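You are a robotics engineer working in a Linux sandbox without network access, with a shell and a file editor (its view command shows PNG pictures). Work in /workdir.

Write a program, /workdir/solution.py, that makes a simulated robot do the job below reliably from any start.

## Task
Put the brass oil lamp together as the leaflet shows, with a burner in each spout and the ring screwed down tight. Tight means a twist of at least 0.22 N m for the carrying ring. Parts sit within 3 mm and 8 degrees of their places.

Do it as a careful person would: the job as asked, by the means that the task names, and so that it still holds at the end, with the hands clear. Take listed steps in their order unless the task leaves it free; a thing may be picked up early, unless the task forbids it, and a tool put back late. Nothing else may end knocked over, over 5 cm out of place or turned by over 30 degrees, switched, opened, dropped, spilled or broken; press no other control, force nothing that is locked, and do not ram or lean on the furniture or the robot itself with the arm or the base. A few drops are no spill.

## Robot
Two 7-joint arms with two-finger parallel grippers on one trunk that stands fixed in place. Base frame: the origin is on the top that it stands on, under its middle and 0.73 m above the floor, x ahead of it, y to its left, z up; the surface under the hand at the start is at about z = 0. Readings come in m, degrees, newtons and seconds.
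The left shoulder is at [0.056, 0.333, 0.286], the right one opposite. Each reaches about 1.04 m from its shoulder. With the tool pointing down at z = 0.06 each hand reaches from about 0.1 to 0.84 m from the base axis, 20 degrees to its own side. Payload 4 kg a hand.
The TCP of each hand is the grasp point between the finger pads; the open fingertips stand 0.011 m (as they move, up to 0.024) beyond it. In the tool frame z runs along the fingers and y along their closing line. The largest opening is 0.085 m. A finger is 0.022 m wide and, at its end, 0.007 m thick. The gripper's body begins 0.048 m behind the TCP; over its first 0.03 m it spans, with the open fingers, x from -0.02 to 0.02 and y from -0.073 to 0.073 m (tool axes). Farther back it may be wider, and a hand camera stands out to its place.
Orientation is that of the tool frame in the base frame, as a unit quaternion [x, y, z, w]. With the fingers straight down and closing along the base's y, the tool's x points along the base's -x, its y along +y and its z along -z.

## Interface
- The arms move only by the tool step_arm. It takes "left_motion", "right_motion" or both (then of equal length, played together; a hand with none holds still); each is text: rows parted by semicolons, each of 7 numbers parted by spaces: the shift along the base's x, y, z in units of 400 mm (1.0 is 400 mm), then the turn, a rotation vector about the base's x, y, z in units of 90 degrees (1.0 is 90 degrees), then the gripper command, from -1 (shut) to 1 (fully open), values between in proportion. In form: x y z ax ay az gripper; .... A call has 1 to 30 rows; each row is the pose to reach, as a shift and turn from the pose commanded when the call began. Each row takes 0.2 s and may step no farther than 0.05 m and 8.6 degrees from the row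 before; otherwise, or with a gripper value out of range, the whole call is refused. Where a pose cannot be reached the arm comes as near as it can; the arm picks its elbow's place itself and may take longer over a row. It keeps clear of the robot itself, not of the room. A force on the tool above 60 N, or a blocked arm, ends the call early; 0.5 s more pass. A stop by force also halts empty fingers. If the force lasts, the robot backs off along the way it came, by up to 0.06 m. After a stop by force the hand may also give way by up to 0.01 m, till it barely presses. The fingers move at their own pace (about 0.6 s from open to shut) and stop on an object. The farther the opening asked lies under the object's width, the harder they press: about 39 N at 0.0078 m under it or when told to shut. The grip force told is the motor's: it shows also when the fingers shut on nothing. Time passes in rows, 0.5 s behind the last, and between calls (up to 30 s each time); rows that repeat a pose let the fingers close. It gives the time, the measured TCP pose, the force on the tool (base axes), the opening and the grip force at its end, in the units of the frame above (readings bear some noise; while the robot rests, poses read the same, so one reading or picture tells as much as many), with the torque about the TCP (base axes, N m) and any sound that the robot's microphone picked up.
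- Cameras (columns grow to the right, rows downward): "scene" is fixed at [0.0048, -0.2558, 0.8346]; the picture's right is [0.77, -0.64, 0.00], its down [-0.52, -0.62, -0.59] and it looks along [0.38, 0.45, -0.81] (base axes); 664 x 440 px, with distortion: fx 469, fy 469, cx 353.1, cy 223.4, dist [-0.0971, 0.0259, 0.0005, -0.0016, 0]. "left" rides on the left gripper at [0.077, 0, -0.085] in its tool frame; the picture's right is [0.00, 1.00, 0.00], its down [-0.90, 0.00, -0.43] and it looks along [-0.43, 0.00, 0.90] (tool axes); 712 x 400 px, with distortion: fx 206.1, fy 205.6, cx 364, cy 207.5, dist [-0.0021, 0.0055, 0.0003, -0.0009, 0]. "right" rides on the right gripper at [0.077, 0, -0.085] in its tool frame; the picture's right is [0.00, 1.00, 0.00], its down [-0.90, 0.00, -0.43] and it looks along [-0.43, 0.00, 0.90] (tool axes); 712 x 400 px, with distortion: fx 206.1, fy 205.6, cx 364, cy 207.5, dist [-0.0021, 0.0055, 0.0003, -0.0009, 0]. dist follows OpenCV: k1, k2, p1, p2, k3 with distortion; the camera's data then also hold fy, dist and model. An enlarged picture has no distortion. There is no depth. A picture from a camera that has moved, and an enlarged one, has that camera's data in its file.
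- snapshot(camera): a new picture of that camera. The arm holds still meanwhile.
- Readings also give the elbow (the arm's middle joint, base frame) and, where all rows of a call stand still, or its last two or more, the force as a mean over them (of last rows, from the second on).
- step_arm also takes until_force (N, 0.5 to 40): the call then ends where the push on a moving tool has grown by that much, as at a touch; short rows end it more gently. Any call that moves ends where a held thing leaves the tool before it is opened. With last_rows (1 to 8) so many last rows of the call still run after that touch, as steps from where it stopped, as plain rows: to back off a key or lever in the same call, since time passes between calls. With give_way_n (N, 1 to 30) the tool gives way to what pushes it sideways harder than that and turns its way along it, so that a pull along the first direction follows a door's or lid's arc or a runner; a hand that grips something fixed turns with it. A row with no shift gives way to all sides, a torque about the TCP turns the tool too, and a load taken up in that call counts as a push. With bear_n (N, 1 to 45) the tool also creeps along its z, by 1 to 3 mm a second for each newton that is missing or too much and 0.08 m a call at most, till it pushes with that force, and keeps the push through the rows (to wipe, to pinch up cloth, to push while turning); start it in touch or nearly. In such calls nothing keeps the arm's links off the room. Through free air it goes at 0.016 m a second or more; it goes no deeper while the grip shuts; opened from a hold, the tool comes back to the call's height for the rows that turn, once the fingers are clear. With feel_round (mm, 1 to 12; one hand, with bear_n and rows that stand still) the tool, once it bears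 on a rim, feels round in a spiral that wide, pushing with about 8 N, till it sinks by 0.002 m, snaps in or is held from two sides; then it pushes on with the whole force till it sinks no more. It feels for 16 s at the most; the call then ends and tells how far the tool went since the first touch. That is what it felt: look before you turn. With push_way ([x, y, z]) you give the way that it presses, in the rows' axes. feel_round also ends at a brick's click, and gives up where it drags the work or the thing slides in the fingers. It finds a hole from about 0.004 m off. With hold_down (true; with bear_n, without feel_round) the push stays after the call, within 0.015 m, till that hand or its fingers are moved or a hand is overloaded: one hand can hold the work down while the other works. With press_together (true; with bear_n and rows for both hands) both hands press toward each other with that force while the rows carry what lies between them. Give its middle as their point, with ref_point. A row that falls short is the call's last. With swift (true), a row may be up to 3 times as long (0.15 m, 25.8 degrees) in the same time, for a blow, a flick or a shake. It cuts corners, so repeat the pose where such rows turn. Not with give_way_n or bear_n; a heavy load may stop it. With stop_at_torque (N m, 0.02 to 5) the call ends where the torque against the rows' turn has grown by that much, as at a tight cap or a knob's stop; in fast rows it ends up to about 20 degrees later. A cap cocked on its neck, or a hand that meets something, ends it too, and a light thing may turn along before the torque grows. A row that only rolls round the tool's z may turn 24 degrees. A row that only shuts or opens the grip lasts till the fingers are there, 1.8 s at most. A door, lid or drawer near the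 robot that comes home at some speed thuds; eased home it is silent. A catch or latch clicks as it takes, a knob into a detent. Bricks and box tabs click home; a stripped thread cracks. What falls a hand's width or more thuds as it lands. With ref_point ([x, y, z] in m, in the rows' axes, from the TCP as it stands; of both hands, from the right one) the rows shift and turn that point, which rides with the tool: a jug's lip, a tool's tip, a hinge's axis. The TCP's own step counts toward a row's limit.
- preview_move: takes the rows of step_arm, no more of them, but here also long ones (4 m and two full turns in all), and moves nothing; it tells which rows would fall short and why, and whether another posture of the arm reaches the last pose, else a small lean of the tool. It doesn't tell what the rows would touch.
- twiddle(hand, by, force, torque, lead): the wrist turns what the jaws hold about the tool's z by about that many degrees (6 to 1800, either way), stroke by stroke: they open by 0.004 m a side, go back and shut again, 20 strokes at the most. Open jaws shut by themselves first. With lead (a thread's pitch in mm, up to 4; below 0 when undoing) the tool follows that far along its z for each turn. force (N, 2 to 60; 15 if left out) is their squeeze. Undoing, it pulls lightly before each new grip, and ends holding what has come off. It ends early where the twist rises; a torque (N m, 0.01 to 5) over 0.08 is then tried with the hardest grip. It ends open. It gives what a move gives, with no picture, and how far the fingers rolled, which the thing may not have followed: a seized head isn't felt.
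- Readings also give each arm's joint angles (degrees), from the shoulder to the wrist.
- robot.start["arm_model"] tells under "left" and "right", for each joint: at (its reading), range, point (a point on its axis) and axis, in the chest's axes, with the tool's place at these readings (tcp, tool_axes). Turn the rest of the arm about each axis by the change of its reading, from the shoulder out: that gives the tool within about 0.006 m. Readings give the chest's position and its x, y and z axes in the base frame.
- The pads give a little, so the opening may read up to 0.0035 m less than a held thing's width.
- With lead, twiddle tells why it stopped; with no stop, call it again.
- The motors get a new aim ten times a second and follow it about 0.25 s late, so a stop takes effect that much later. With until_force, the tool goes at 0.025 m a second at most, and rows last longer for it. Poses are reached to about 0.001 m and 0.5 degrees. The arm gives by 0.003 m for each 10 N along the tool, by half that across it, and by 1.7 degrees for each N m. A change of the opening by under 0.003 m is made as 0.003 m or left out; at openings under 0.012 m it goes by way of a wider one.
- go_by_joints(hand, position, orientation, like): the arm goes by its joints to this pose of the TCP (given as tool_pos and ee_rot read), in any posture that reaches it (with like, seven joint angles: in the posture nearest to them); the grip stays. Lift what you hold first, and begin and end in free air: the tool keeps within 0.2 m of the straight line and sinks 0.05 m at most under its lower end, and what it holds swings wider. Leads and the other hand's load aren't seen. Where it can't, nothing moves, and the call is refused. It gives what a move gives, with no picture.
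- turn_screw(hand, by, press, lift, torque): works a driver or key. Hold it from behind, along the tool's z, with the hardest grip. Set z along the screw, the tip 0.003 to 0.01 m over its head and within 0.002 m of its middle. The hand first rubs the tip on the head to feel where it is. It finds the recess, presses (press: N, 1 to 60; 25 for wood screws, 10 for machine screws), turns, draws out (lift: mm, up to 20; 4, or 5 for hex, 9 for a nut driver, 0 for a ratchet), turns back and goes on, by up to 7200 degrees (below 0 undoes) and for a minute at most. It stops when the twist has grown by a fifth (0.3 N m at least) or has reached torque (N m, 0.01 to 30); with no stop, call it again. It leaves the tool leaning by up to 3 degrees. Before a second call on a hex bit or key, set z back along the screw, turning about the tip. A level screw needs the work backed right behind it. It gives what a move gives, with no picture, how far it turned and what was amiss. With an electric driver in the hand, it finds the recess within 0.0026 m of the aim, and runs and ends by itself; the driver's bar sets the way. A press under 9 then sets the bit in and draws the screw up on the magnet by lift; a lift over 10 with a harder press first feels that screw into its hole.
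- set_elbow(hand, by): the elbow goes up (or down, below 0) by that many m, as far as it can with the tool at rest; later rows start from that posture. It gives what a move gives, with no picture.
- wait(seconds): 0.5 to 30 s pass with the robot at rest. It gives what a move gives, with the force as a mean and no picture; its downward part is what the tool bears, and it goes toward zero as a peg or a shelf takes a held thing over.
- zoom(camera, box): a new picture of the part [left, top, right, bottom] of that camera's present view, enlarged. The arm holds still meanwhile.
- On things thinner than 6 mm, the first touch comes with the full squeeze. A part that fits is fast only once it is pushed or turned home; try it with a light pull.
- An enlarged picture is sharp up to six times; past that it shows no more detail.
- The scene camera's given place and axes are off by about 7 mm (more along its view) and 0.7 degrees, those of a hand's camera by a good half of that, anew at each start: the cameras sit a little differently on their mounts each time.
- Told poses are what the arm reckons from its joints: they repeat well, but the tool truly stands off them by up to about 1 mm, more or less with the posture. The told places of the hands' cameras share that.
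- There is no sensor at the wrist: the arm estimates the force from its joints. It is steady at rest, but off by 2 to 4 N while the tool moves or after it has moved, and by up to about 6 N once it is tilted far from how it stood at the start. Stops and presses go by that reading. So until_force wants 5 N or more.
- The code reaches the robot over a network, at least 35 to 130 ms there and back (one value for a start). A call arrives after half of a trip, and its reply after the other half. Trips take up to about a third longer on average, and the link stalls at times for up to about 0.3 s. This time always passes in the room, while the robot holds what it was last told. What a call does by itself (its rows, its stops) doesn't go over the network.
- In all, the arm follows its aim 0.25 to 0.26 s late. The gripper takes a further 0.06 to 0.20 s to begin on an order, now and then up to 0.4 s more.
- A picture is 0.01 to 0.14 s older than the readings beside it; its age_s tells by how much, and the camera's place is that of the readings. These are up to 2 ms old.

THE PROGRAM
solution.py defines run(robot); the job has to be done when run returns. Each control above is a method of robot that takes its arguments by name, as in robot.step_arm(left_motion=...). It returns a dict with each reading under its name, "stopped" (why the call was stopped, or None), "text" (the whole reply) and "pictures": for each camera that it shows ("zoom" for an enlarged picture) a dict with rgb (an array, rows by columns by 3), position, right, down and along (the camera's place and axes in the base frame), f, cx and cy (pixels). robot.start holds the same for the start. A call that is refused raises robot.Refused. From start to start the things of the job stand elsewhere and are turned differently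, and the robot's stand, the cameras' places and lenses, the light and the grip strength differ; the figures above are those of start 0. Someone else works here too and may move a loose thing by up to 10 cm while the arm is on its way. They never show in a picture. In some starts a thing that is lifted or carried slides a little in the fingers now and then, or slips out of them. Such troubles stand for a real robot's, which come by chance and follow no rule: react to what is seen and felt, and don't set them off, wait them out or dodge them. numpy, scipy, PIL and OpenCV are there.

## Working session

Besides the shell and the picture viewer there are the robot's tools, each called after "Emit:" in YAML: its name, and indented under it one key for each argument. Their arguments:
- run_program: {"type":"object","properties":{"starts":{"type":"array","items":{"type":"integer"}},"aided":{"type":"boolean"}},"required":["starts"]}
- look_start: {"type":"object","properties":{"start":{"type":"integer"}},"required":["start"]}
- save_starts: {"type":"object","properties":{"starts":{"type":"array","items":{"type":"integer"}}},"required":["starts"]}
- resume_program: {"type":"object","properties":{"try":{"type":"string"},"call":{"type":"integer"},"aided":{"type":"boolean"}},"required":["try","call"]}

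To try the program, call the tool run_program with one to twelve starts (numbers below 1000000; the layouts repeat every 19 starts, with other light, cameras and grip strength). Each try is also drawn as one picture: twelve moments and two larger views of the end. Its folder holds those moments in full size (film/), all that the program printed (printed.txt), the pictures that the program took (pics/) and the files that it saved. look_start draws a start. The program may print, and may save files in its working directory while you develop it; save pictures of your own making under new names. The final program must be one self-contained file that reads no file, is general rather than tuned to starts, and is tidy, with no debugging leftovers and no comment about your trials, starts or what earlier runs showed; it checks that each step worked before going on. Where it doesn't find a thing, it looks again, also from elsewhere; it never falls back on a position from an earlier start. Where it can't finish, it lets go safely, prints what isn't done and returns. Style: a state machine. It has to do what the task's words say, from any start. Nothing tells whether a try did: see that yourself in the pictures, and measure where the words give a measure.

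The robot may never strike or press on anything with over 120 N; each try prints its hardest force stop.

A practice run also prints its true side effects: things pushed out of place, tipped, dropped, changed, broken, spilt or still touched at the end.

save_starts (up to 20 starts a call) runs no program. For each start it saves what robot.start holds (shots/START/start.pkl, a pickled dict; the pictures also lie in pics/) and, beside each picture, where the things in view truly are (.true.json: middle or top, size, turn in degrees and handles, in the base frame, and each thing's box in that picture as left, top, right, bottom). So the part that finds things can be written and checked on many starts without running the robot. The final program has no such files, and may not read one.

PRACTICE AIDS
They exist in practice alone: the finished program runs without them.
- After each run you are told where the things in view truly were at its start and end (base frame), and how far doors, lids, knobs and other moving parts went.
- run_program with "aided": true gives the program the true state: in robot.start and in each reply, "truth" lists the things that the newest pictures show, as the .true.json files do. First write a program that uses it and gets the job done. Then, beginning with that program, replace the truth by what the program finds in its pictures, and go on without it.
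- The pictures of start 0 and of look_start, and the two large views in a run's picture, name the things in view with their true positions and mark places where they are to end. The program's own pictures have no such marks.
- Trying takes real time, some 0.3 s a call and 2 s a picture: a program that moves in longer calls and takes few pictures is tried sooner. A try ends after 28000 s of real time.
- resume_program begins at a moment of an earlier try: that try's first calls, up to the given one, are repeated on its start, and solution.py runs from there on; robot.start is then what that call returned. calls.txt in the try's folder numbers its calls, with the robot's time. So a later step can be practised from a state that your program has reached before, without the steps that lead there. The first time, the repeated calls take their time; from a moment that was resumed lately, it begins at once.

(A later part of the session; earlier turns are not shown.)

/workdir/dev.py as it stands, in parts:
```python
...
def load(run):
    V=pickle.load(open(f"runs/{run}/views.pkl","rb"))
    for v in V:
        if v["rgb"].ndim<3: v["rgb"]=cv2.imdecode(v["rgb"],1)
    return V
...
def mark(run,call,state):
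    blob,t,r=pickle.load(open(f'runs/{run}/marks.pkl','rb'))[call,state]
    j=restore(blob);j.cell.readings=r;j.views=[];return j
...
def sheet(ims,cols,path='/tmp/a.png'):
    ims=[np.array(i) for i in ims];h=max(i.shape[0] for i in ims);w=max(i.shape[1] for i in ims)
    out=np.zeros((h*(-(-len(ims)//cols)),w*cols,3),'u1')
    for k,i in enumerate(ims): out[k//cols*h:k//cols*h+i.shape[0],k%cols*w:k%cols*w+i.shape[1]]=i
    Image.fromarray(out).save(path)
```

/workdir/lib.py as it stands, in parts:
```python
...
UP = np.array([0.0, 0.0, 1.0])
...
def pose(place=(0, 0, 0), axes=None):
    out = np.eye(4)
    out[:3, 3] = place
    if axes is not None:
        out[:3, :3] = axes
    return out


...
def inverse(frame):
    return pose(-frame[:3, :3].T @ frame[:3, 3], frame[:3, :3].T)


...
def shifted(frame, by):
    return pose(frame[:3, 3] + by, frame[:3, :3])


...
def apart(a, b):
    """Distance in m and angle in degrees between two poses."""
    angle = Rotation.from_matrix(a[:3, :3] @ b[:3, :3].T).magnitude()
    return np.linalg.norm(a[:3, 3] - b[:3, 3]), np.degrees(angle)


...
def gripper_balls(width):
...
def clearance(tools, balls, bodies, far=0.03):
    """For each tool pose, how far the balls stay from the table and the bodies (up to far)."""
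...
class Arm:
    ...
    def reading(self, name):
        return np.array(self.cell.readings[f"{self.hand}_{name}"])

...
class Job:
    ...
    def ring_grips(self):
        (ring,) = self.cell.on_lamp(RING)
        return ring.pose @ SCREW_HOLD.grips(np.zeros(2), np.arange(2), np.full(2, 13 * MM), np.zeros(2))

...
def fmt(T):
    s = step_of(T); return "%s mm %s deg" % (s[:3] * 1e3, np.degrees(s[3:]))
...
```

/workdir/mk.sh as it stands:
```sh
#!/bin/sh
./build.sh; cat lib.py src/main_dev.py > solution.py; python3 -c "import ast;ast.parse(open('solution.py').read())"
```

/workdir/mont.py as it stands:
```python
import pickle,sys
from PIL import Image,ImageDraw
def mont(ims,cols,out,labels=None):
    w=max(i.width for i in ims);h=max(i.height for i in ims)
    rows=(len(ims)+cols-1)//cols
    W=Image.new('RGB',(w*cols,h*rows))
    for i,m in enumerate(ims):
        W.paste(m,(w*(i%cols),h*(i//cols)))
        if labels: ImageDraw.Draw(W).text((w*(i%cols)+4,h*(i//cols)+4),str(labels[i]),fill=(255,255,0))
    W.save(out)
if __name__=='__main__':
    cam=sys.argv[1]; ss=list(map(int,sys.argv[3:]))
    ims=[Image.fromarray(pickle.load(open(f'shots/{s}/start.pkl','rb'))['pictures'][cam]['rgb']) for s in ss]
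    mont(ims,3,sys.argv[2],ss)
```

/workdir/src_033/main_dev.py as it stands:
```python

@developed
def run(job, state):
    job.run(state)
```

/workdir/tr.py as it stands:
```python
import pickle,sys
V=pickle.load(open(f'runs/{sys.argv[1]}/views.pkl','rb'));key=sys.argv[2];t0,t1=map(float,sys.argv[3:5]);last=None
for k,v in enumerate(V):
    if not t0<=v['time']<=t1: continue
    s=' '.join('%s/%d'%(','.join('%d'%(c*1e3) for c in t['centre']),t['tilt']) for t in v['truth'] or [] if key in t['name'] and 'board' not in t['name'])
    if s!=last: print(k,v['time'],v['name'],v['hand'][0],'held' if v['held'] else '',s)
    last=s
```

```bash
cd /workdir && python3 tr.py 034_start6 burner 510 1260 | cut -c1-150; grep -n "" runs/034_start6/log.txt | sed 's/np.float64//g; s/  */ /g' | awk -F'[: ]' '{ if ($3>=561 && $3<=715) print }' | grep -v "stopped: touch" | awk 'NR<12 || NR%8==0' | cut -c1-150
```

```text
90 515.0 RELEASE l  313,177,141/0 396,221,141/0 440,140,141/0 359,94,141/0
101 717.5 SURVEY l held 313,177,141/0 394,222,141/0 458,226,8/90 359,95,141/0
122 870.5 PICK l held 313,177,141/0 394,222,141/0 457,225,43/90 359,95,141/0
123 876.1 AIM l held 313,177,141/0 394,222,141/0 442,142,256/1 359,95,141/0
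124 880.0 AIM l held 313,177,141/0 394,222,141/0 442,142,206/0 359,95,141/0
125 883.0 AIM l held 313,177,141/0 394,222,141/0 341,242,176/0 359,95,141/0
126 886.0 AIM l held 313,177,141/0 394,222,141/0 441,142,176/0 359,95,141/0
127 886.0 AIM l held 313,177,141/0 394,222,141/0 441,142,176/1 359,95,141/0
128 897.2 RELEASE l  314,177,141/0 460,313,24/90 440,141,141/0 359,96,141/0
169 1222.9 SURVEY r  314,177,141/0 460,313,24/90 440,142,141/0 359,96,141/0
241: 561.5 651 289 refit foot 0.99 0.93 [ 1.88 -0.42 -0.09] 0.2 deg
242: 561.5 651 289 lamp [ 1.73 -0.2 -0.09] 0.0 deg
243: 561.5 652 290 slip? 0.28 0.91 shown 0.5
244: 561.5 652 290 in hand dome 0.91 [ 1.38 -0.15 1.66] mm [-0. 0.06 -0. ] deg 0.0219
245: 561.5 652 290 == INSERT
247: 565.4 657 292 lower 64.0 -> 81.4 [-0.5 -0.01] [-1.5 -0.2 0.1] [0.17 0.06 0.28]
248: 566.4 659 293 wiggle [ 0.08 -0.24 81.43] [-1.8 -0.5 1.8]
249: 567.4 661 294 wiggle [ 0.12 -0.23 81.42] [-3.3 0.7 4.7]
250: 568.5 663 295 wiggle [ 0.15 -0.27 81.44] [-2.1 -0.3 4.1]
251: 569.5 665 296 wiggle [ 0.19 -0.3 81.36] [-0.5 -1.5 3.5]
252: 570.5 667 297 wiggle [ 0.15 -0.27 81.44] [-1.5 -0.3 4.3]
258: 577.0 680 303 wiggle [ 0.89 -0.71 73.66] [ 2.6 -0.8 1.1]
266: 585.3 697 311 wiggle [ 0.97 0.16 72.87] [ 3.8 -2.5 -0.2]
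274: 593.5 715 319 wiggle [-0.08 0.23 73.17] [ 4.3 -1.5 -0.5]
283: 603.4 735 328 wiggle [ 1.27 0.41 66.82] [-1.6 -2.6 5.6]
291: 611.6 750 336 wiggle [ 1.25 0.45 66.81] [-1. 2.2 5. ]
299: 620.0 766 344 wiggle [ 1.27 0.41 66.72] [-2.1 -1.9 5.2]
307: 628.3 783 352 wiggle [ 1.42 0.37 66.82] [-1.2 1.6 5. ]
315: 636.5 798 360 wiggle [ 1.29 0.21 66.84] [0.8 1.1 3.7]
325: 650.5 824 370 lower -5.0 -> 5.1 [ 1.34 -0.73] [-0.5 0.2 1.2] [-0.07 -0.08 0.25]
333: 658.7 844 378 wiggle [ 1.39 -0.44 5.24] [-0.2 -1.4 5. ]
341: 666.9 866 386 wiggle [ 1.39 -0.54 5.24] [-0.7 0.7 3.9]
349: 675.1 888 394 wiggle [ 1.37 -0.46 5.15] [ 1.8 -1.5 3.8]
357: 683.3 911 402 wiggle [ 2.07 -0.36 4.95] [ 0.3 -4.2 3. ]
365: 691.5 933 410 wiggle [ 2.46 -0.62 5.15] [-3.9 -1. 5. ]
373: 699.7 954 418 wiggle [ 1.02 -1.26 4.84] [-0.9 2.7 5.2]
381: 707.9 977 426 wiggle [ 1.27 -0.16 5.05] [ 2.5 -3.6 3.1]
```

```bash
cd /workdir && grep -n "" runs/034_start6/log.txt | sed 's/np.float64//g; s/  */ /g' | awk -F'[: ]+' '{ if ($2>=1005 && $2<=1215) print }' | grep -v -E "stopped: touch|travel|  grip| grip " | awk '!/wiggle/ || NR%8==0' | cut -c1-150
```

```text
510:1008.1 1311 591 refit foot 0.95 0.95 [-1.21 -0.01 0.08] 0.1 deg
511:1008.1 1311 591 lamp [-1.24 -0.08 0.08] 0.0 deg
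512:1008.1 1314 592 slip? 0.54 0.57 shown 4.4
513:1008.1 1314 592 in hand shade holder 0.54 [0.69 0.19 0.87] mm [0.03 1.96 0.05] deg 0.0248
514:1008.1 1314 592 == INSERT
515:1018.6 1323 596 lower 24.0 -> 23.3 [-0.57 0.22] [ 0.3 -1.6 -0.2] [0.04 0.15 0.05]
517:1020.5 1327 597 lower 14.0 -> 21.6 [-0.57 0.52] [ 0.3 -0.2 1.3] [-0.23 0.24 0.09]
518:1021.6 1329 598 wiggle [-0.43 0.39 21.58] [-1.2 1. 3. ]
520:1024.8 1335 601 lower 14.0 -> 14.6 [0.33 0.42] [-2.1 -0.3 -1. ] [-0.05 -0.14 -0.01]
521:1026.1 1337 602 lower 4.0 -> 3.5 [0.32 0.66] [ 0.6 -1.2 -1.1] [0.1 0.14 0.17]
523:1028.1 1341 603 lower -5.0 -> 0.3 [0.18 0.4 ] [ 0.4 -1.4 0.3] [0.05 0.11 0.15]
524:1028.1 1341 603 == RELEASE
525:1031.9 1345 606 seated shade holder 0.90 [-0.14 0.78 -0.65] 6.1 deg
526:1031.9 1345 606 == CHOOSE
529:1041.0 1354 614 inspect ring [(0.97)] [388.19 -61.68 24.11] 97.9
530:1041.0 1354 614 == PLAN
535:1041.0 1360 614 plan ring False right 9.3 [ 420. -240. 0.] 0
536:1041.0 1360 614 == PICK
538:1056.5 1369 619 refit ring 0.97 0.97 [ 0.62 -0.22 0.72] 0.0 deg
539:1058.6 1371 621 refit ring 0.96 0.97 [ 0.16 -0.05 0.07] 0.0 deg
541:1064.5 1375 624 shut 0.044 29.1 [0.6 0.1 1.4] [0.09 0.76 0.28] mm [ 0.21 -0.09 -0.39] deg
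542:1066.9 1378 626 in hand ring 0.97 [-0.2 0.37 0.37] mm [-0. 0.31 0.78] deg 0.044
543:1066.9 1378 626 == AIM
544:1066.9 1378 626 seat cost 2.7 [ 420. -240. 0.]
546:1075.7 1389 630 in hand ring 0.97 [ 1.06 -0.15 0.81] mm [-0.01 -0.07 0.13] deg 0.044
547:1075.7 1389 630 == INSERT
549:1082.3 1395 634 lower -5.0 -> 0.8 [0.55 1.18] [ 0.4 -2.8 3.5] [-0.52 0.32 0.51]
550:1082.3 1395 634 == RELEASE
551:1086.4 1397 636 == CHOOSE
554:1092.1 1402 640 inspect ring [(0.89)] [ 419.67 -239.34 32.09] 0.3
555:1092.1 1402 640 == PLAN
557:1092.1 1403 640 plan ring True right 2.9 [377.26 158.07 209.63] 0
558:1092.1 1403 640 == PICK
559:1097.8 1406 642 jump right [ 24.2 9.6 49.6 83.4 147.9 -94.3 -81.2] [ 14.19 7.96 -0.05 77.16 -0.32 94.85 -29.27]
561:1110.8 1414 645 refit ring 0.94 0.91 [-0.27 -1.02 0.75] 0.2 deg
562:1112.8 1416 647 refit ring 0.89 0.92 [-0.05 -0.2 -0.1 ] 0.1 deg
564:1117.7 1419 650 shut 0.008 28.7 [-0.2 -0.9 -0.6] [ 0.49 -0.34 -0.24] mm [ 0.2 -0.32 -0.48] deg
565:1120.1 1423 652 in hand ring 0.98 [-0.12 0.73 -0.01] mm [-0.16 -0.02 -0.02] deg 0.008
566:1120.1 1423 652 == AIM
567:1120.1 1423 652 seat cost 2.3 [377.26 158.07 209.63]
569:1138.7 1452 660 refit foot 0.91 0.93 [ 0.17 1.01 -0.22] 0.4 deg
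570:1138.7 1452 660 lamp [ 0.82 1.06 -0.22] 0.0 deg
571:1138.7 1453 661 slip? 0.58 0.90 shown 5.8
572:1138.7 1453 661 in hand ring 0.90 [-1.57 -0.3 6.73] mm [ 0.33 5.6 -0.05] deg 0.008
573:1138.7 1453 661 == INSERT
575:1144.6 1461 664 lower -2.0 -> 14.6 [0.31 0.14] [ 1. -0.5 1.1] [-0.13 0.25 0.02]
576:1145.6 1463 665 wiggle [ 0.48 0.24 14.61] [-0.7 -1.7 2.9]
584:1154.0 1485 673 wiggle [ 0.76 0.8 14.52] [ 1.7 -1.7 4.1]
592:1162.2 1505 681 wiggle [ 0.79 1.03 14.65] [ 2.4 -1. 2.5]
600:1170.4 1527 689 wiggle [ 0.9 1.08 14.45] [ 1. -1.2 3.9]
608:1178.8 1548 697 wiggle [ 0.87 1.36 14.62] [ 1.3 -3.1 3.2]
616:1187.0 1568 705 wiggle [ 1.33 1.53 14.3 ] [-2.4 -4.2 4.9]
623:1196.0 1591 712 lower -2.0 -> 7.0 [-0.79 0.04] [ 0. -2.2 1.6] [-0.04 -0.1 -0.13]
624:1196.0 1591 712 == SCREW
625:1198.8 1599 713 stopped: stopped in row 7 (right hand): the torque grew by the amount asked; the commanded pose is now the measured one [374.18 16
626:1198.8 1599 713 turned 38 total 38 z 289.5 wrist -77 [ 0.1 -3.1 1.2] [0.27 0. 0.11] 0.008
627:1198.8 1599 713 == TIGHTEN
628:1202.1 1608 715 turned 3 total 41 z 289.4 wrist -75 [-0.9 -3.7 16.9] [-0.19 0.26 0.13] 0.008
629:1203.1 1610 716 turned 3 total 44 z 289.4 wrist -72 [-1.5 -4.2 17.6] [-0.07 0.08 0.14] 0.008
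630:1204.1 1613 717 turned 3 total 47 z 289.4 wrist -69 [-0.4 -3. 17.4] [-0.11 0.1 0.09] 0.008
631:1205.1 1616 718 turned 3 total 50 z 289.0 wrist -67 [-0.8 -3.7 20.2] [-0.13 0.13 0.05] 0.008
632:1206.2 1618 719 turned 3 total 53 z 289.0 wrist -64 [-1.8 -4.1 19.4] [-0.07 0.16 0.05] 0.008
633:1207.2 1621 720 turned 3 total 56 z 289.0 wrist -61 [-1.2 -3.4 20. ] [-0.11 0.19 0.06] 0.008
634:1208.2 1623 721 turned 3 total 59 z 289.2 wrist -59 [ 0.7 -4.1 19.7] [-0.07 0.37 0.06] 0.008
635:1209.2 1626 722 turned 3 total 62 z 289.2 wrist -56 [-0.8 -3.2 18. ] [-0.18 0.25 0.12] 0.008
636:1210.2 1629 723 turned 3 total 65 z 289.2 wrist -54 [ 0.1 -4.1 18.7] [0.02 0.43 0.1 ] 0.008
637:1210.2 1629 723 == SCREW
638:1213.5 1632 725 TROUBLE the right arm did not arrive: out of reach
639:1213.5 1632 725 == RECOVER
```

```bash
cd /workdir && sed 's/np.float64//g; s/  */ /g' runs/034_start6/log.txt | awk '{ if ($1>=851 && $1<=900) print }' | cut -c1-170; sed 's/np.float64//g; s/  */ /g' runs/034_start6/log.txt | awk '{ if ($1>=515 && $1<=562) print }' | cut -c1-150; ls runs/034_start6; cat runs/034_start6/printed.txt | cut -c1-600; cat > /tmp/a.py <<'E'
from dev import *
V=load('034_start6')
ks=[90,96,97,98,99,125,126,128]
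print([(k,V[k]['time'],V[k]['name']) for k in range(88,102)])
sheet([cv2.resize(V[k]['rgb'],(534,300)) for k in ks],3)
E
PYTHONPATH=$PYTHONPATH:/workdir python3 /tmp/a.py
```

```text
 851.2 1138 503 travel left 11 5 0.1 [ 7. 38. 13. 100. -20. 67. -13.] miss 1 None
 851.2 1139 504 inspect burner [(0.97)] [458.53 225.63 6.7 ] 90.1
 851.2 1139 504 == PLAN
 851.2 1141 504 grip burner 16 cost 8.2 left gap [1.01 3.6 ] [ 81. 0. 3. 5. 279. 358.] cover 0.72
 851.2 1141 504 plan burner True left 8.2 [441.03 141.13 123.66] 0
 851.2 1141 504 == PICK
 861.0 1148 508 travel left 18 5 0.0 [ 18. 35. -5. 101. 12. 51. 43.] miss 1 None
 861.0 1148 509 refit burner 0.89 0.96 [-0.23 0.02 -0.05] 3.7 deg
 863.1 1150 511 refit burner 0.85 0.92 [-0.15 -0.01 -0.05] 2.7 deg
 866.7 1153 513 at grip [0.37 0.06 0.26] mm [-0.18 -0. -0.03] deg [-0.5 0.3 1.2]
 868.1 1154 514 shut 0.0156 28.9 [-0.6 0.3 1.3] [0.37 0.06 0.26] mm [-0.18 -0. -0.03] deg
 870.5 1157 516 slip? 0.83 0.90 shown 0.3
 870.5 1157 516 in hand burner 0.90 [-0.11 0.42 -0.02] mm [-0. 0.23 -0.01] deg 0.0156
 870.5 1157 516 == AIM
 870.5 1157 516 seat cost 2.1 [441.03 141.13 123.66]
 878.1 1166 519 travel left 22 3 0.5 [-29. 62. -26. 92. -42. 84. 143.] miss 1 None
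 886.0 1176 525 refit font 0.97 0.91 [-0.4 -1.73 1.3 ] 0.2 deg
 886.0 1176 525 lamp [-0.37 -1.57 1.36] 0.2 deg
 886.0 1178 526 slip? 0.85 0.87 shown 0.3
 886.0 1178 526 in hand burner 0.87 [ 0.66 -0.2 0.51] mm [-0. -0.37 -0.01] deg 0.0156
 886.0 1178 526 == INSERT
 893.0 1184 528 stopped: touch [448.64 159.23 151.42] [ 1.7 -0.7 -1. ] 0.0156
 893.0 1184 528 lower -5.0 -> -1.6 [-0.07 -0.23] [ 1.7 -0.7 -1. ] [-0.4 0.43 -0.1 ]
 893.0 1184 528 == RELEASE
 897.2 1188 531 refit font 0.91 0.91 [-0.31 -0.31 0. ] 0.2 deg
 897.2 1188 531 lamp [-0.31 -0.31 0. ] -0.2 deg
 897.2 1188 531 seated burner 0.86 [-0.34 0.5 -0.54] 0.1 deg
 897.2 1188 531 == CHOOSE
 515.0 601 264 refit font 0.95 0.95 [ 0.22 -0.06 -0.01] 0.7 deg
 515.0 601 264 lamp [ 0.22 -0.06 -0.01] -0.7 deg
 515.0 601 264 seated burner 0.92 [-0.16 -0.32 -0.22] 0.0 deg
 515.0 601 264 == CHOOSE
 521.0 606 267 travel left 11 5 0.2 [ 0. 30. 29. 108. -19. 47. 128.] miss 1 None
 523.7 608 269 travel left 5 0 0.2 [-25. 46. 21. 87. -46. 63. 127.] miss 1 None
 523.7 609 270 inspect dome [(0.97)] [529.85 426.42 27.86] 29.4
 523.7 609 270 == PLAN
 523.7 611 270 grip dome 24 cost 0.1 left gap [4.48 4.46] [-14. 1. 10. 0. 329. 81.] cover 0.99
 523.7 611 270 plan dome True left 0.1 [377.34 158.15 145.75] 0
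 523.7 611 270 == PICK
 529.5 614 272 jump left [-12.1 8.9 23.3 81.7 -28.4 92. 94.8] [-10.87 28.32 0.02 48.23 -0.01 103.44 16.23]
 537.0 619 274 travel left 7 0 0.0 [-10. 48. 1. 71. 1. 77. 16.] miss 0 None
 537.0 620 275 refit dome 0.85 0.91 [ 0.23 0.48 -0.22] 7.5 deg
 539.0 622 277 refit dome 0.87 0.89 [ 0.05 0.12 -0.11] 4.6 deg
 542.7 624 279 at grip [ 0.36 0.29 -0.47] mm [ 0.19 -0.22 -0.03] deg [-0.3 0.7 2.6]
 544.1 626 280 shut 0.0231 28.7 [0.1 1.1 2.5] [ 0.41 0.3 -0.69] mm [ 0.19 -0.22 -0.03] deg
 546.6 629 282 in hand dome 1.00 [ 0.3 -0.17 0.36] mm [-0.12 0.09 -0.03] deg 0.0231
 546.6 629 282 == AIM
 546.6 629 282 seat cost 1.0 [377.34 158.15 145.75]
 552.6 637 283 travel left 21 0 0.3 [ 9. -0. -17. 112. -4. 55. 14.] miss 2 None
 561.5 651 289 refit foot 0.99 0.93 [ 1.88 -0.42 -0.09] 0.2 deg
 561.5 651 289 lamp [ 1.73 -0.2 -0.09] 0.0 deg
 561.5 652 290 slip? 0.28 0.91 shown 0.5
 561.5 652 290 in hand dome 0.91 [ 1.38 -0.15 1.66] mm [-0. 0.06 -0. ] deg 0.0219
 561.5 652 290 == INSERT
calls.txt
film
film.png
log.txt
marks.pkl
pics
printed.txt
solution.py
views.pkl
end t=1527 mounted=8 tight=True troubles=['insert: the dome stuck above its seat', 'set_down: the dome had to be put down', 'screw: the right arm did not arrive: out of reach']
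[(88, 504.4, 'AIM'), (89, 504.4, 'AIM'), (90, 515.0, 'RELEASE'), (91, 518.5, 'CHOOSE'), (92, 521.0, 'CHOOSE'), (93, 523.7, 'CHOOSE'), (94, 537.0, 'PICK'), (95, 539.0, 'PICK'), (96, 546.6, 'PICK'), (97, 555.6, 'AIM'), (98, 558.8, 'AIM'), (99, 561.5, 'AIM'), (100, 561.5, 'AIM'), (101, 717.5, 'SURVEY')]
```

View /tmp/a.png

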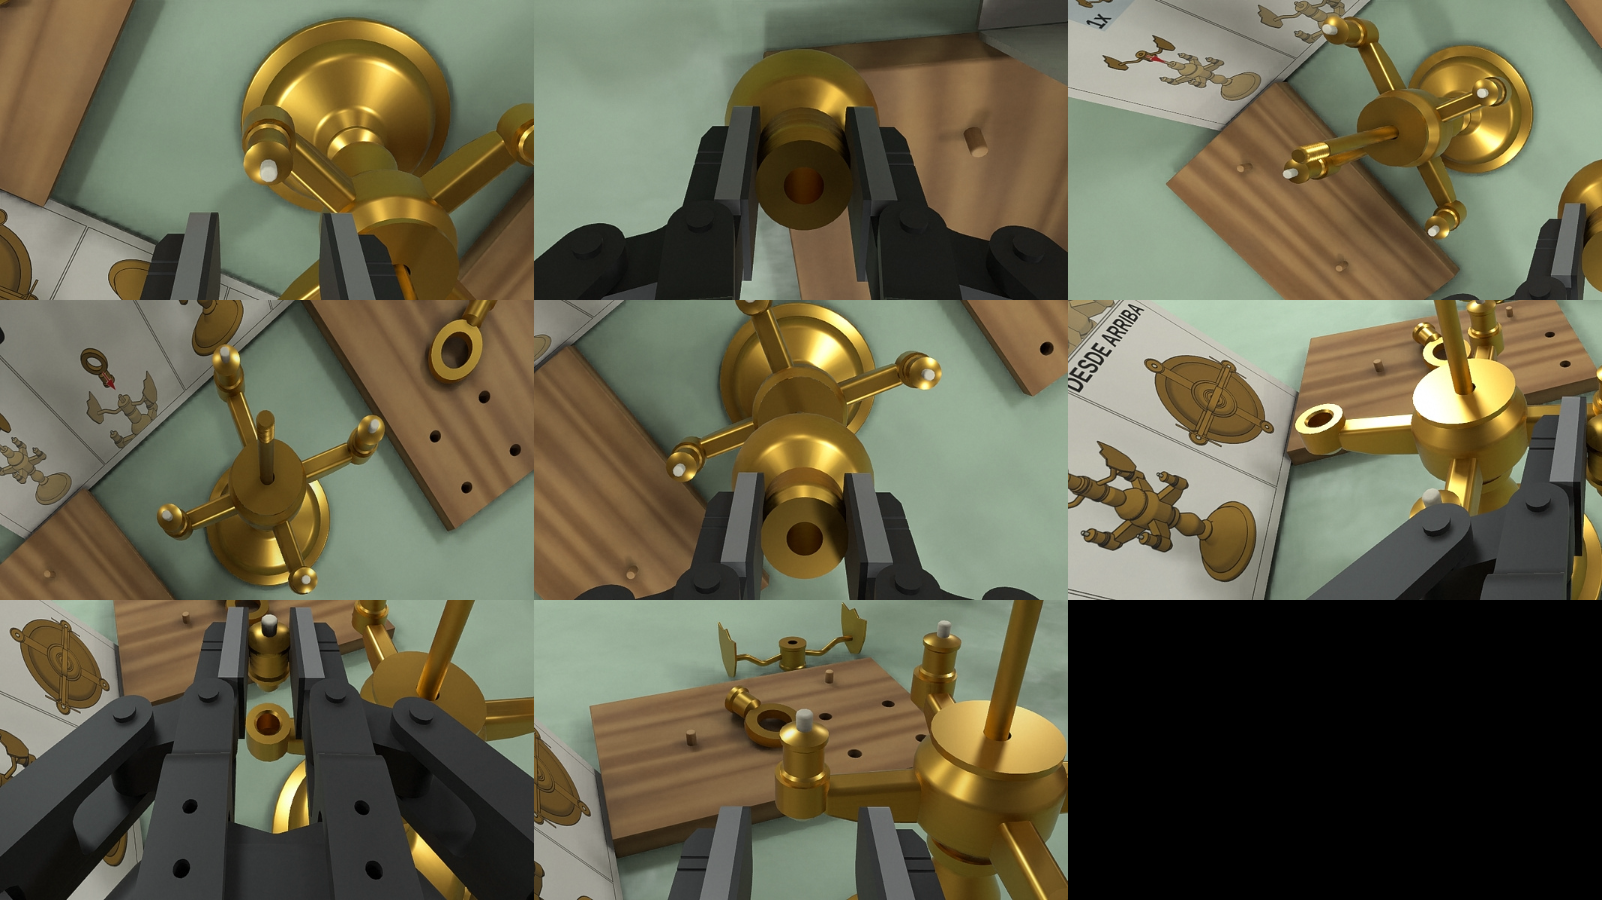

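```bash
cd /workdir && ./mk.sh && cat > /tmp/a.py <<'E'
from dev import *
j=mark('034_start6',528,'RELEASE');arm=j.arm;T=arm.tool
print(T, arm.width)
for b in j.cell.mounted:
    print(b.model.name,b.middle*1e3,[round(1e3*clearance((T@pose((0,0,-back)))[None],gripper_balls(w),[b],0.05)[0],1) for w in (arm.width,arm.width+0.01) for back in (0,.01,.02,.03,.04,.05,.06)])
print([round(1e3*clearance(shifted(T,UP*u)[None],gripper_balls(arm.width),j.cell.mounted[1:],0.05)[0],1) for u in (0,.01,.02,.03,.04)])
E
PYTHONPATH=$PYTHONPATH:/workdir python3 /tmp/a.py; sed -n 525,536p runs/034_start6/calls.txt | cut -c1-420; python3 - <<'E'
import pickle
V=pickle.load(open('/workdir/runs/034_start6/views.pkl','rb'))
for k in range(124,132): print(k,V[k]['time'],[(t['name'][:9],[int(c*1e3) for c in t['centre']],t.get('yaw')) for t in V[k]['truth'] if 'board' not in t['name'] and ('burner' in t['name'] or 'lamp f' in t['name'])])
E
```

```text
[[-0.06 -0.93 -0.36  0.45]
 [-0.14  0.37 -0.92  0.16]
 [ 0.99 -0.   -0.15  0.15]
 [ 0.    0.    0.    1.  ]] 0.0156
font [376.61 157.44 124.05] [np.float64(1.6), np.float64(3.9), np.float64(11.2), np.float64(20.4), np.float64(30.0), np.float64(39.7), np.float64(45.2), np.float64(3.5), np.float64(6.9), np.float64(13.9), np.float64(22.5), np.float64(31.7), np.float64(38.3), np.float64(40.6)]
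burner [394.1  220.66 141.43] [np.float64(12.6), np.float64(17.6), np.float64(22.5), np.float64(27.4), np.float64(32.4), np.float64(38.6), np.float64(44.3), np.float64(11.0), np.float64(15.1), np.float64(19.2), np.float64(23.3), np.float64(28.6), np.float64(35.3), np.float64(39.4)]
burner [312.87 175.31 141.84] [np.float64(50.0), np.float64(50.0), np.float64(50.0), np.float64(50.0), np.float64(50.0), np.float64(50.0), np.float64(50.0), np.float64(50.0), np.float64(50.0), np.float64(50.0), np.float64(50.0), np.float64(50.0), np.float64(50.0), np.float64(50.0)]
burner [358.93  93.43 141.98] [np.float64(50.0), np.float64(50.0), np.float64(50.0), np.float64(50.0), np.float64(50.0), np.float64(50.0), np.float64(50.0), np.float64(50.0), np.float64(50.0), np.float64(50.0), np.float64(50.0), np.float64(50.0), np.float64(50.0), np.float64(50.0)]
[np.float64(12.6), np.float64(15.2), np.float64(20.8), np.float64(27.3), np.float64(34.6)]
525 889.5 s step_arm
526 893.0 s step_arm
527 894.6 s step_arm
528 897.2 s step_arm
529 897.4 s zoom
530 901.6 s step_arm
531 901.7 s zoom
532 904.8 s step_arm
533 904.9 s zoom
534 907.1 s step_arm
535 907.3 s zoom
536 910.0 s step_arm
124 880.0 [('lamp foot', [378, 159, 111], 112.0), ('lamp font', [377, 159, 123], 164.0), ('wick burn', [313, 177, 141], 29.0), ('wick burn', [394, 222, 141], -89.0), ('wick burn', [442, 142, 206], -176.0), ('wick burn', [359, 95, 141], -75.0)]
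125 883.0 [('lamp foot', [378, 159, 111], 112.0), ('lamp font', [377, 159, 123], 164.0), ('wick burn', [313, 177, 141], 29.0), ('wick burn', [394, 222, 141], -89.0), ('wick burn', [341, 242, 176], -176.0), ('wick burn', [359, 95, 141], -75.0)]
126 886.0 [('lamp foot', [378, 159, 111], 112.0), ('lamp font', [377, 159, 123], 164.0), ('wick burn', [313, 177, 141], 29.0), ('wick burn', [394, 222, 141], -89.0), ('wick burn', [441, 142, 176], -176.0), ('wick burn', [359, 95, 141], -75.0)]
127 886.0 [('lamp foot', [378, 159, 111], 112.0), ('lamp font', [377, 159, 123], 164.0), ('wick burn', [313, 177, 141], 29.0), ('wick burn', [394, 222, 141], -89.0), ('wick burn', [441, 142, 176], -176.0), ('wick burn', [359, 95, 141], -75.0)]
128 897.2 [('lamp foot', [378, 159, 111], 112.0), ('lamp font', [377, 159, 123], 164.0), ('wick burn', [314, 177, 141], 29.0), ('wick burn', [460, 313, 24], 135.0), ('wick burn', [440, 141, 141], -176.0), ('wick burn', [359, 96, 141], -93.0)]
129 901.6 [('lamp foot', [378, 159, 111], 112.0), ('lamp font', [377, 159, 123], 164.0), ('wick burn', [314, 177, 141], 29.0), ('wick burn', [460, 313, 24], 135.0), ('wick burn', [440, 141, 141], -176.0), ('wick burn', [359, 96, 141], -93.0)]
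130 904.8 [('lamp foot', [378, 159, 111], 112.0), ('lamp font', [377, 159, 123], 164.0), ('wick burn', [314, 177, 141], 29.0), ('wick burn', [460, 313, 24], 135.0), ('wick burn', [440, 141, 141], -176.0), ('wick burn', [359, 96, 141], -93.0)]
131 907.1 [('lamp foot', [378, 159, 111], 112.0), ('lamp font', [377, 159, 123], 164.0), ('wick burn', [314, 177, 141], 29.0), ('wick burn', [460, 313, 24], 135.0), ('wick burn', [440, 141, 141], -176.0), ('wick burn', [359, 96, 141], -93.0)]
```

```bash
cd /workdir && cat > /tmp/a.py <<'E'
from dev import *
for run in ['034_start12','034_start10','034_start6','034_start8']:
    Mk=pickle.load(open(f'runs/{run}/marks.pkl','rb'));keys=list(Mk)
    for a,b in zip(keys,keys[1:]):
        if a[1]=='SCREW' and b[1]=='RECOVER':
            j0,j1=mark(run,*a),mark(run,*b)
            g=min(j0.ring_grips(),key=lambda g:apart(g,j0.arm.tool)[1])
            print(run,a,b,'start-goal',fmt(inverse(g)@j0.arm.tool),'end-goal',fmt(inverse(g)@j1.arm.tool),j0.arm.reading('contact_force'),j1.arm.reading('contact_force'))
            print(pickle.load(open(f'runs/{run}/marks.pkl','rb'))[b][2].get('stopped'))
E
PYTHONPATH=$PYTHONPATH:/workdir python3 /tmp/a.py;  sed 's/np.float64//g; s/  */ /g' runs/034_start12/log.txt | grep -A40 TAKE_RING | grep -v -E "travel|== S" | cut -c1-140
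```

```text
034_start12 (473, 'SCREW') (475, 'RECOVER') start-goal [ 0.59  0.06 -0.18] mm [-0.29  0.85  0.04] deg end-goal [-0.28  0.62  7.72] mm [0.22 0.14 0.04] deg [-0.3 -3.2 12.6] [-0.6  0.7  0.7]
None
034_start10 (620, 'SCREW') (622, 'RECOVER') start-goal [ 0.27  0.22 -0.56] mm [-0.16 -0.17 -0.05] deg end-goal [0.14 0.62 6.44] mm [ 0.07  0.25 -0.05] deg [-1.8 -2.1 10.7] [ 1.7 -0.8  0. ]
None
034_start10 (700, 'SCREW') (702, 'RECOVER') start-goal [ 0.08 -0.18  0.43] mm [-0.32  0.41  0.55] deg end-goal [ 0.32 -0.37  8.83] mm [-0.19 -0.16  0.03] deg [-1.6 -3.  19.3] [0.1 1.1 1.2]
None
034_start6 (723, 'SCREW') (725, 'RECOVER') start-goal [ 4.    0.05 -6.64] mm [-0.95 -6.02  0.05] deg end-goal [-1.47  0.83 12.86] mm [ 0.51 -0.02 -0.06] deg [ 0.1 -4.1 18.7] [-1.3 -1.6  0.6]
None
034_start8 (439, 'SCREW') (441, 'RECOVER') start-goal [-0.05  0.11 -0.45] mm [-0.24  0.1   0.01] deg end-goal [-0.23 -0.37  6.25] mm [ 0.48 -0.04  0.51] deg [-4.3 -1.6 10.2] [ 0.  -0.9 -0.8]
None
 846.1 1057 508 == TAKE_RING
 852.6 1062 511 refit ring 0.91 0.91 [-0.06 -0.32 0.04] 0.1 deg
 852.6 1062 511 lamp [-0.06 -0.32 0.04] 0.0 deg
 858.2 1067 513 regrip [-0.1 -2.1 0.2]
 861.0 1075 514 turned 70 total 70 z 282.6 wrist 99 [-3. 1.8 14.3] [ 0.08 -0.06 0.09] 0.0079
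 867.2 1080 517 before [ 0.6 -2.5 -1.3]
 868.7 1082 518 regrip [-0.8 -1.7 -1.3]
 876.1 1102 519 turned 163 total 233 z 281.6 wrist 98 [-4.1 -0.5 11. ] [0.53 0.1 0.12] 0.0079
 882.6 1107 522 before [ 0.8 -1.2 -0.9]
 883.9 1110 523 regrip [ 2.5 -2.3 -0.8]
 893.2 1134 524 turned 177 total 409 z 281.4 wrist 95 [-3.8 1.5 11.3] [-0.07 -0.01 0.06] 0.0079
 899.7 1140 527 before [ 0.3 -0.3 -0.9]
 901.3 1143 528 regrip [ 0.2 -0.2 -0.3]
 907.0 1161 529 turned 180 total 590 z 280.8 wrist 94 [-4.1 0.6 11.5] [0.42 0.17 0.02] 0.0079
 913.3 1166 532 before [-1.8 -1. 0.4]
 914.7 1168 533 regrip [-1.5 -1.1 0.4]
 920.4 1186 534 turned 179 total 769 z 280.0 wrist 94 [-2.6 0. 9.9] [0.05 0.17 0.09] 0.0079
 926.7 1191 537 before [-1.9 -1.6 -0.1]
 928.3 1194 538 regrip [-1.5 -1.5 0.5]
 936.2 1218 539 turned 184 total 953 z 279.7 wrist 96 [-4.1 0.2 11.9] [ 0.21 -0.08 0.07] 0.0079
 942.5 1223 542 before [-0.8 -1.4 -1.8]
 944.0 1226 543 regrip [ 1.5 -2.7 -1.4]
 951.1 1249 544 turned 174 total 1127 z 278.8 wrist 93 [-1.5 -2.3 12.7] [0.38 0.1 0.06] 0.0079
 957.6 1255 547 before [-0.2 -1.3 -2.6]
 959.0 1257 548 regrip [-0.3 -1.1 -2.6]
 966.4 1280 549 turned 182 total 1308 z 277.9 wrist 94 [-2.7 -0.1 12.1] [0.17 0.02 0.15] 0.0079
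 972.8 1286 552 before [-0.3 -2.5 -0.6]
 974.5 1289 553 regrip [ 1.7 -3.7 -0.6]
 978.7 1301 554 stopped: stopped in row 11 (left hand): the torque grew by the amount asked; the commanded pose is now the measured one [396
 978.7 1301 554 turned 70 total 1378 z 277.1 wrist -1 [-0.5 -0.1 -1.3] [ 0.09 -0.09 -0.12] 0.0079
 978.7 1301 554 == TIGHTEN
```

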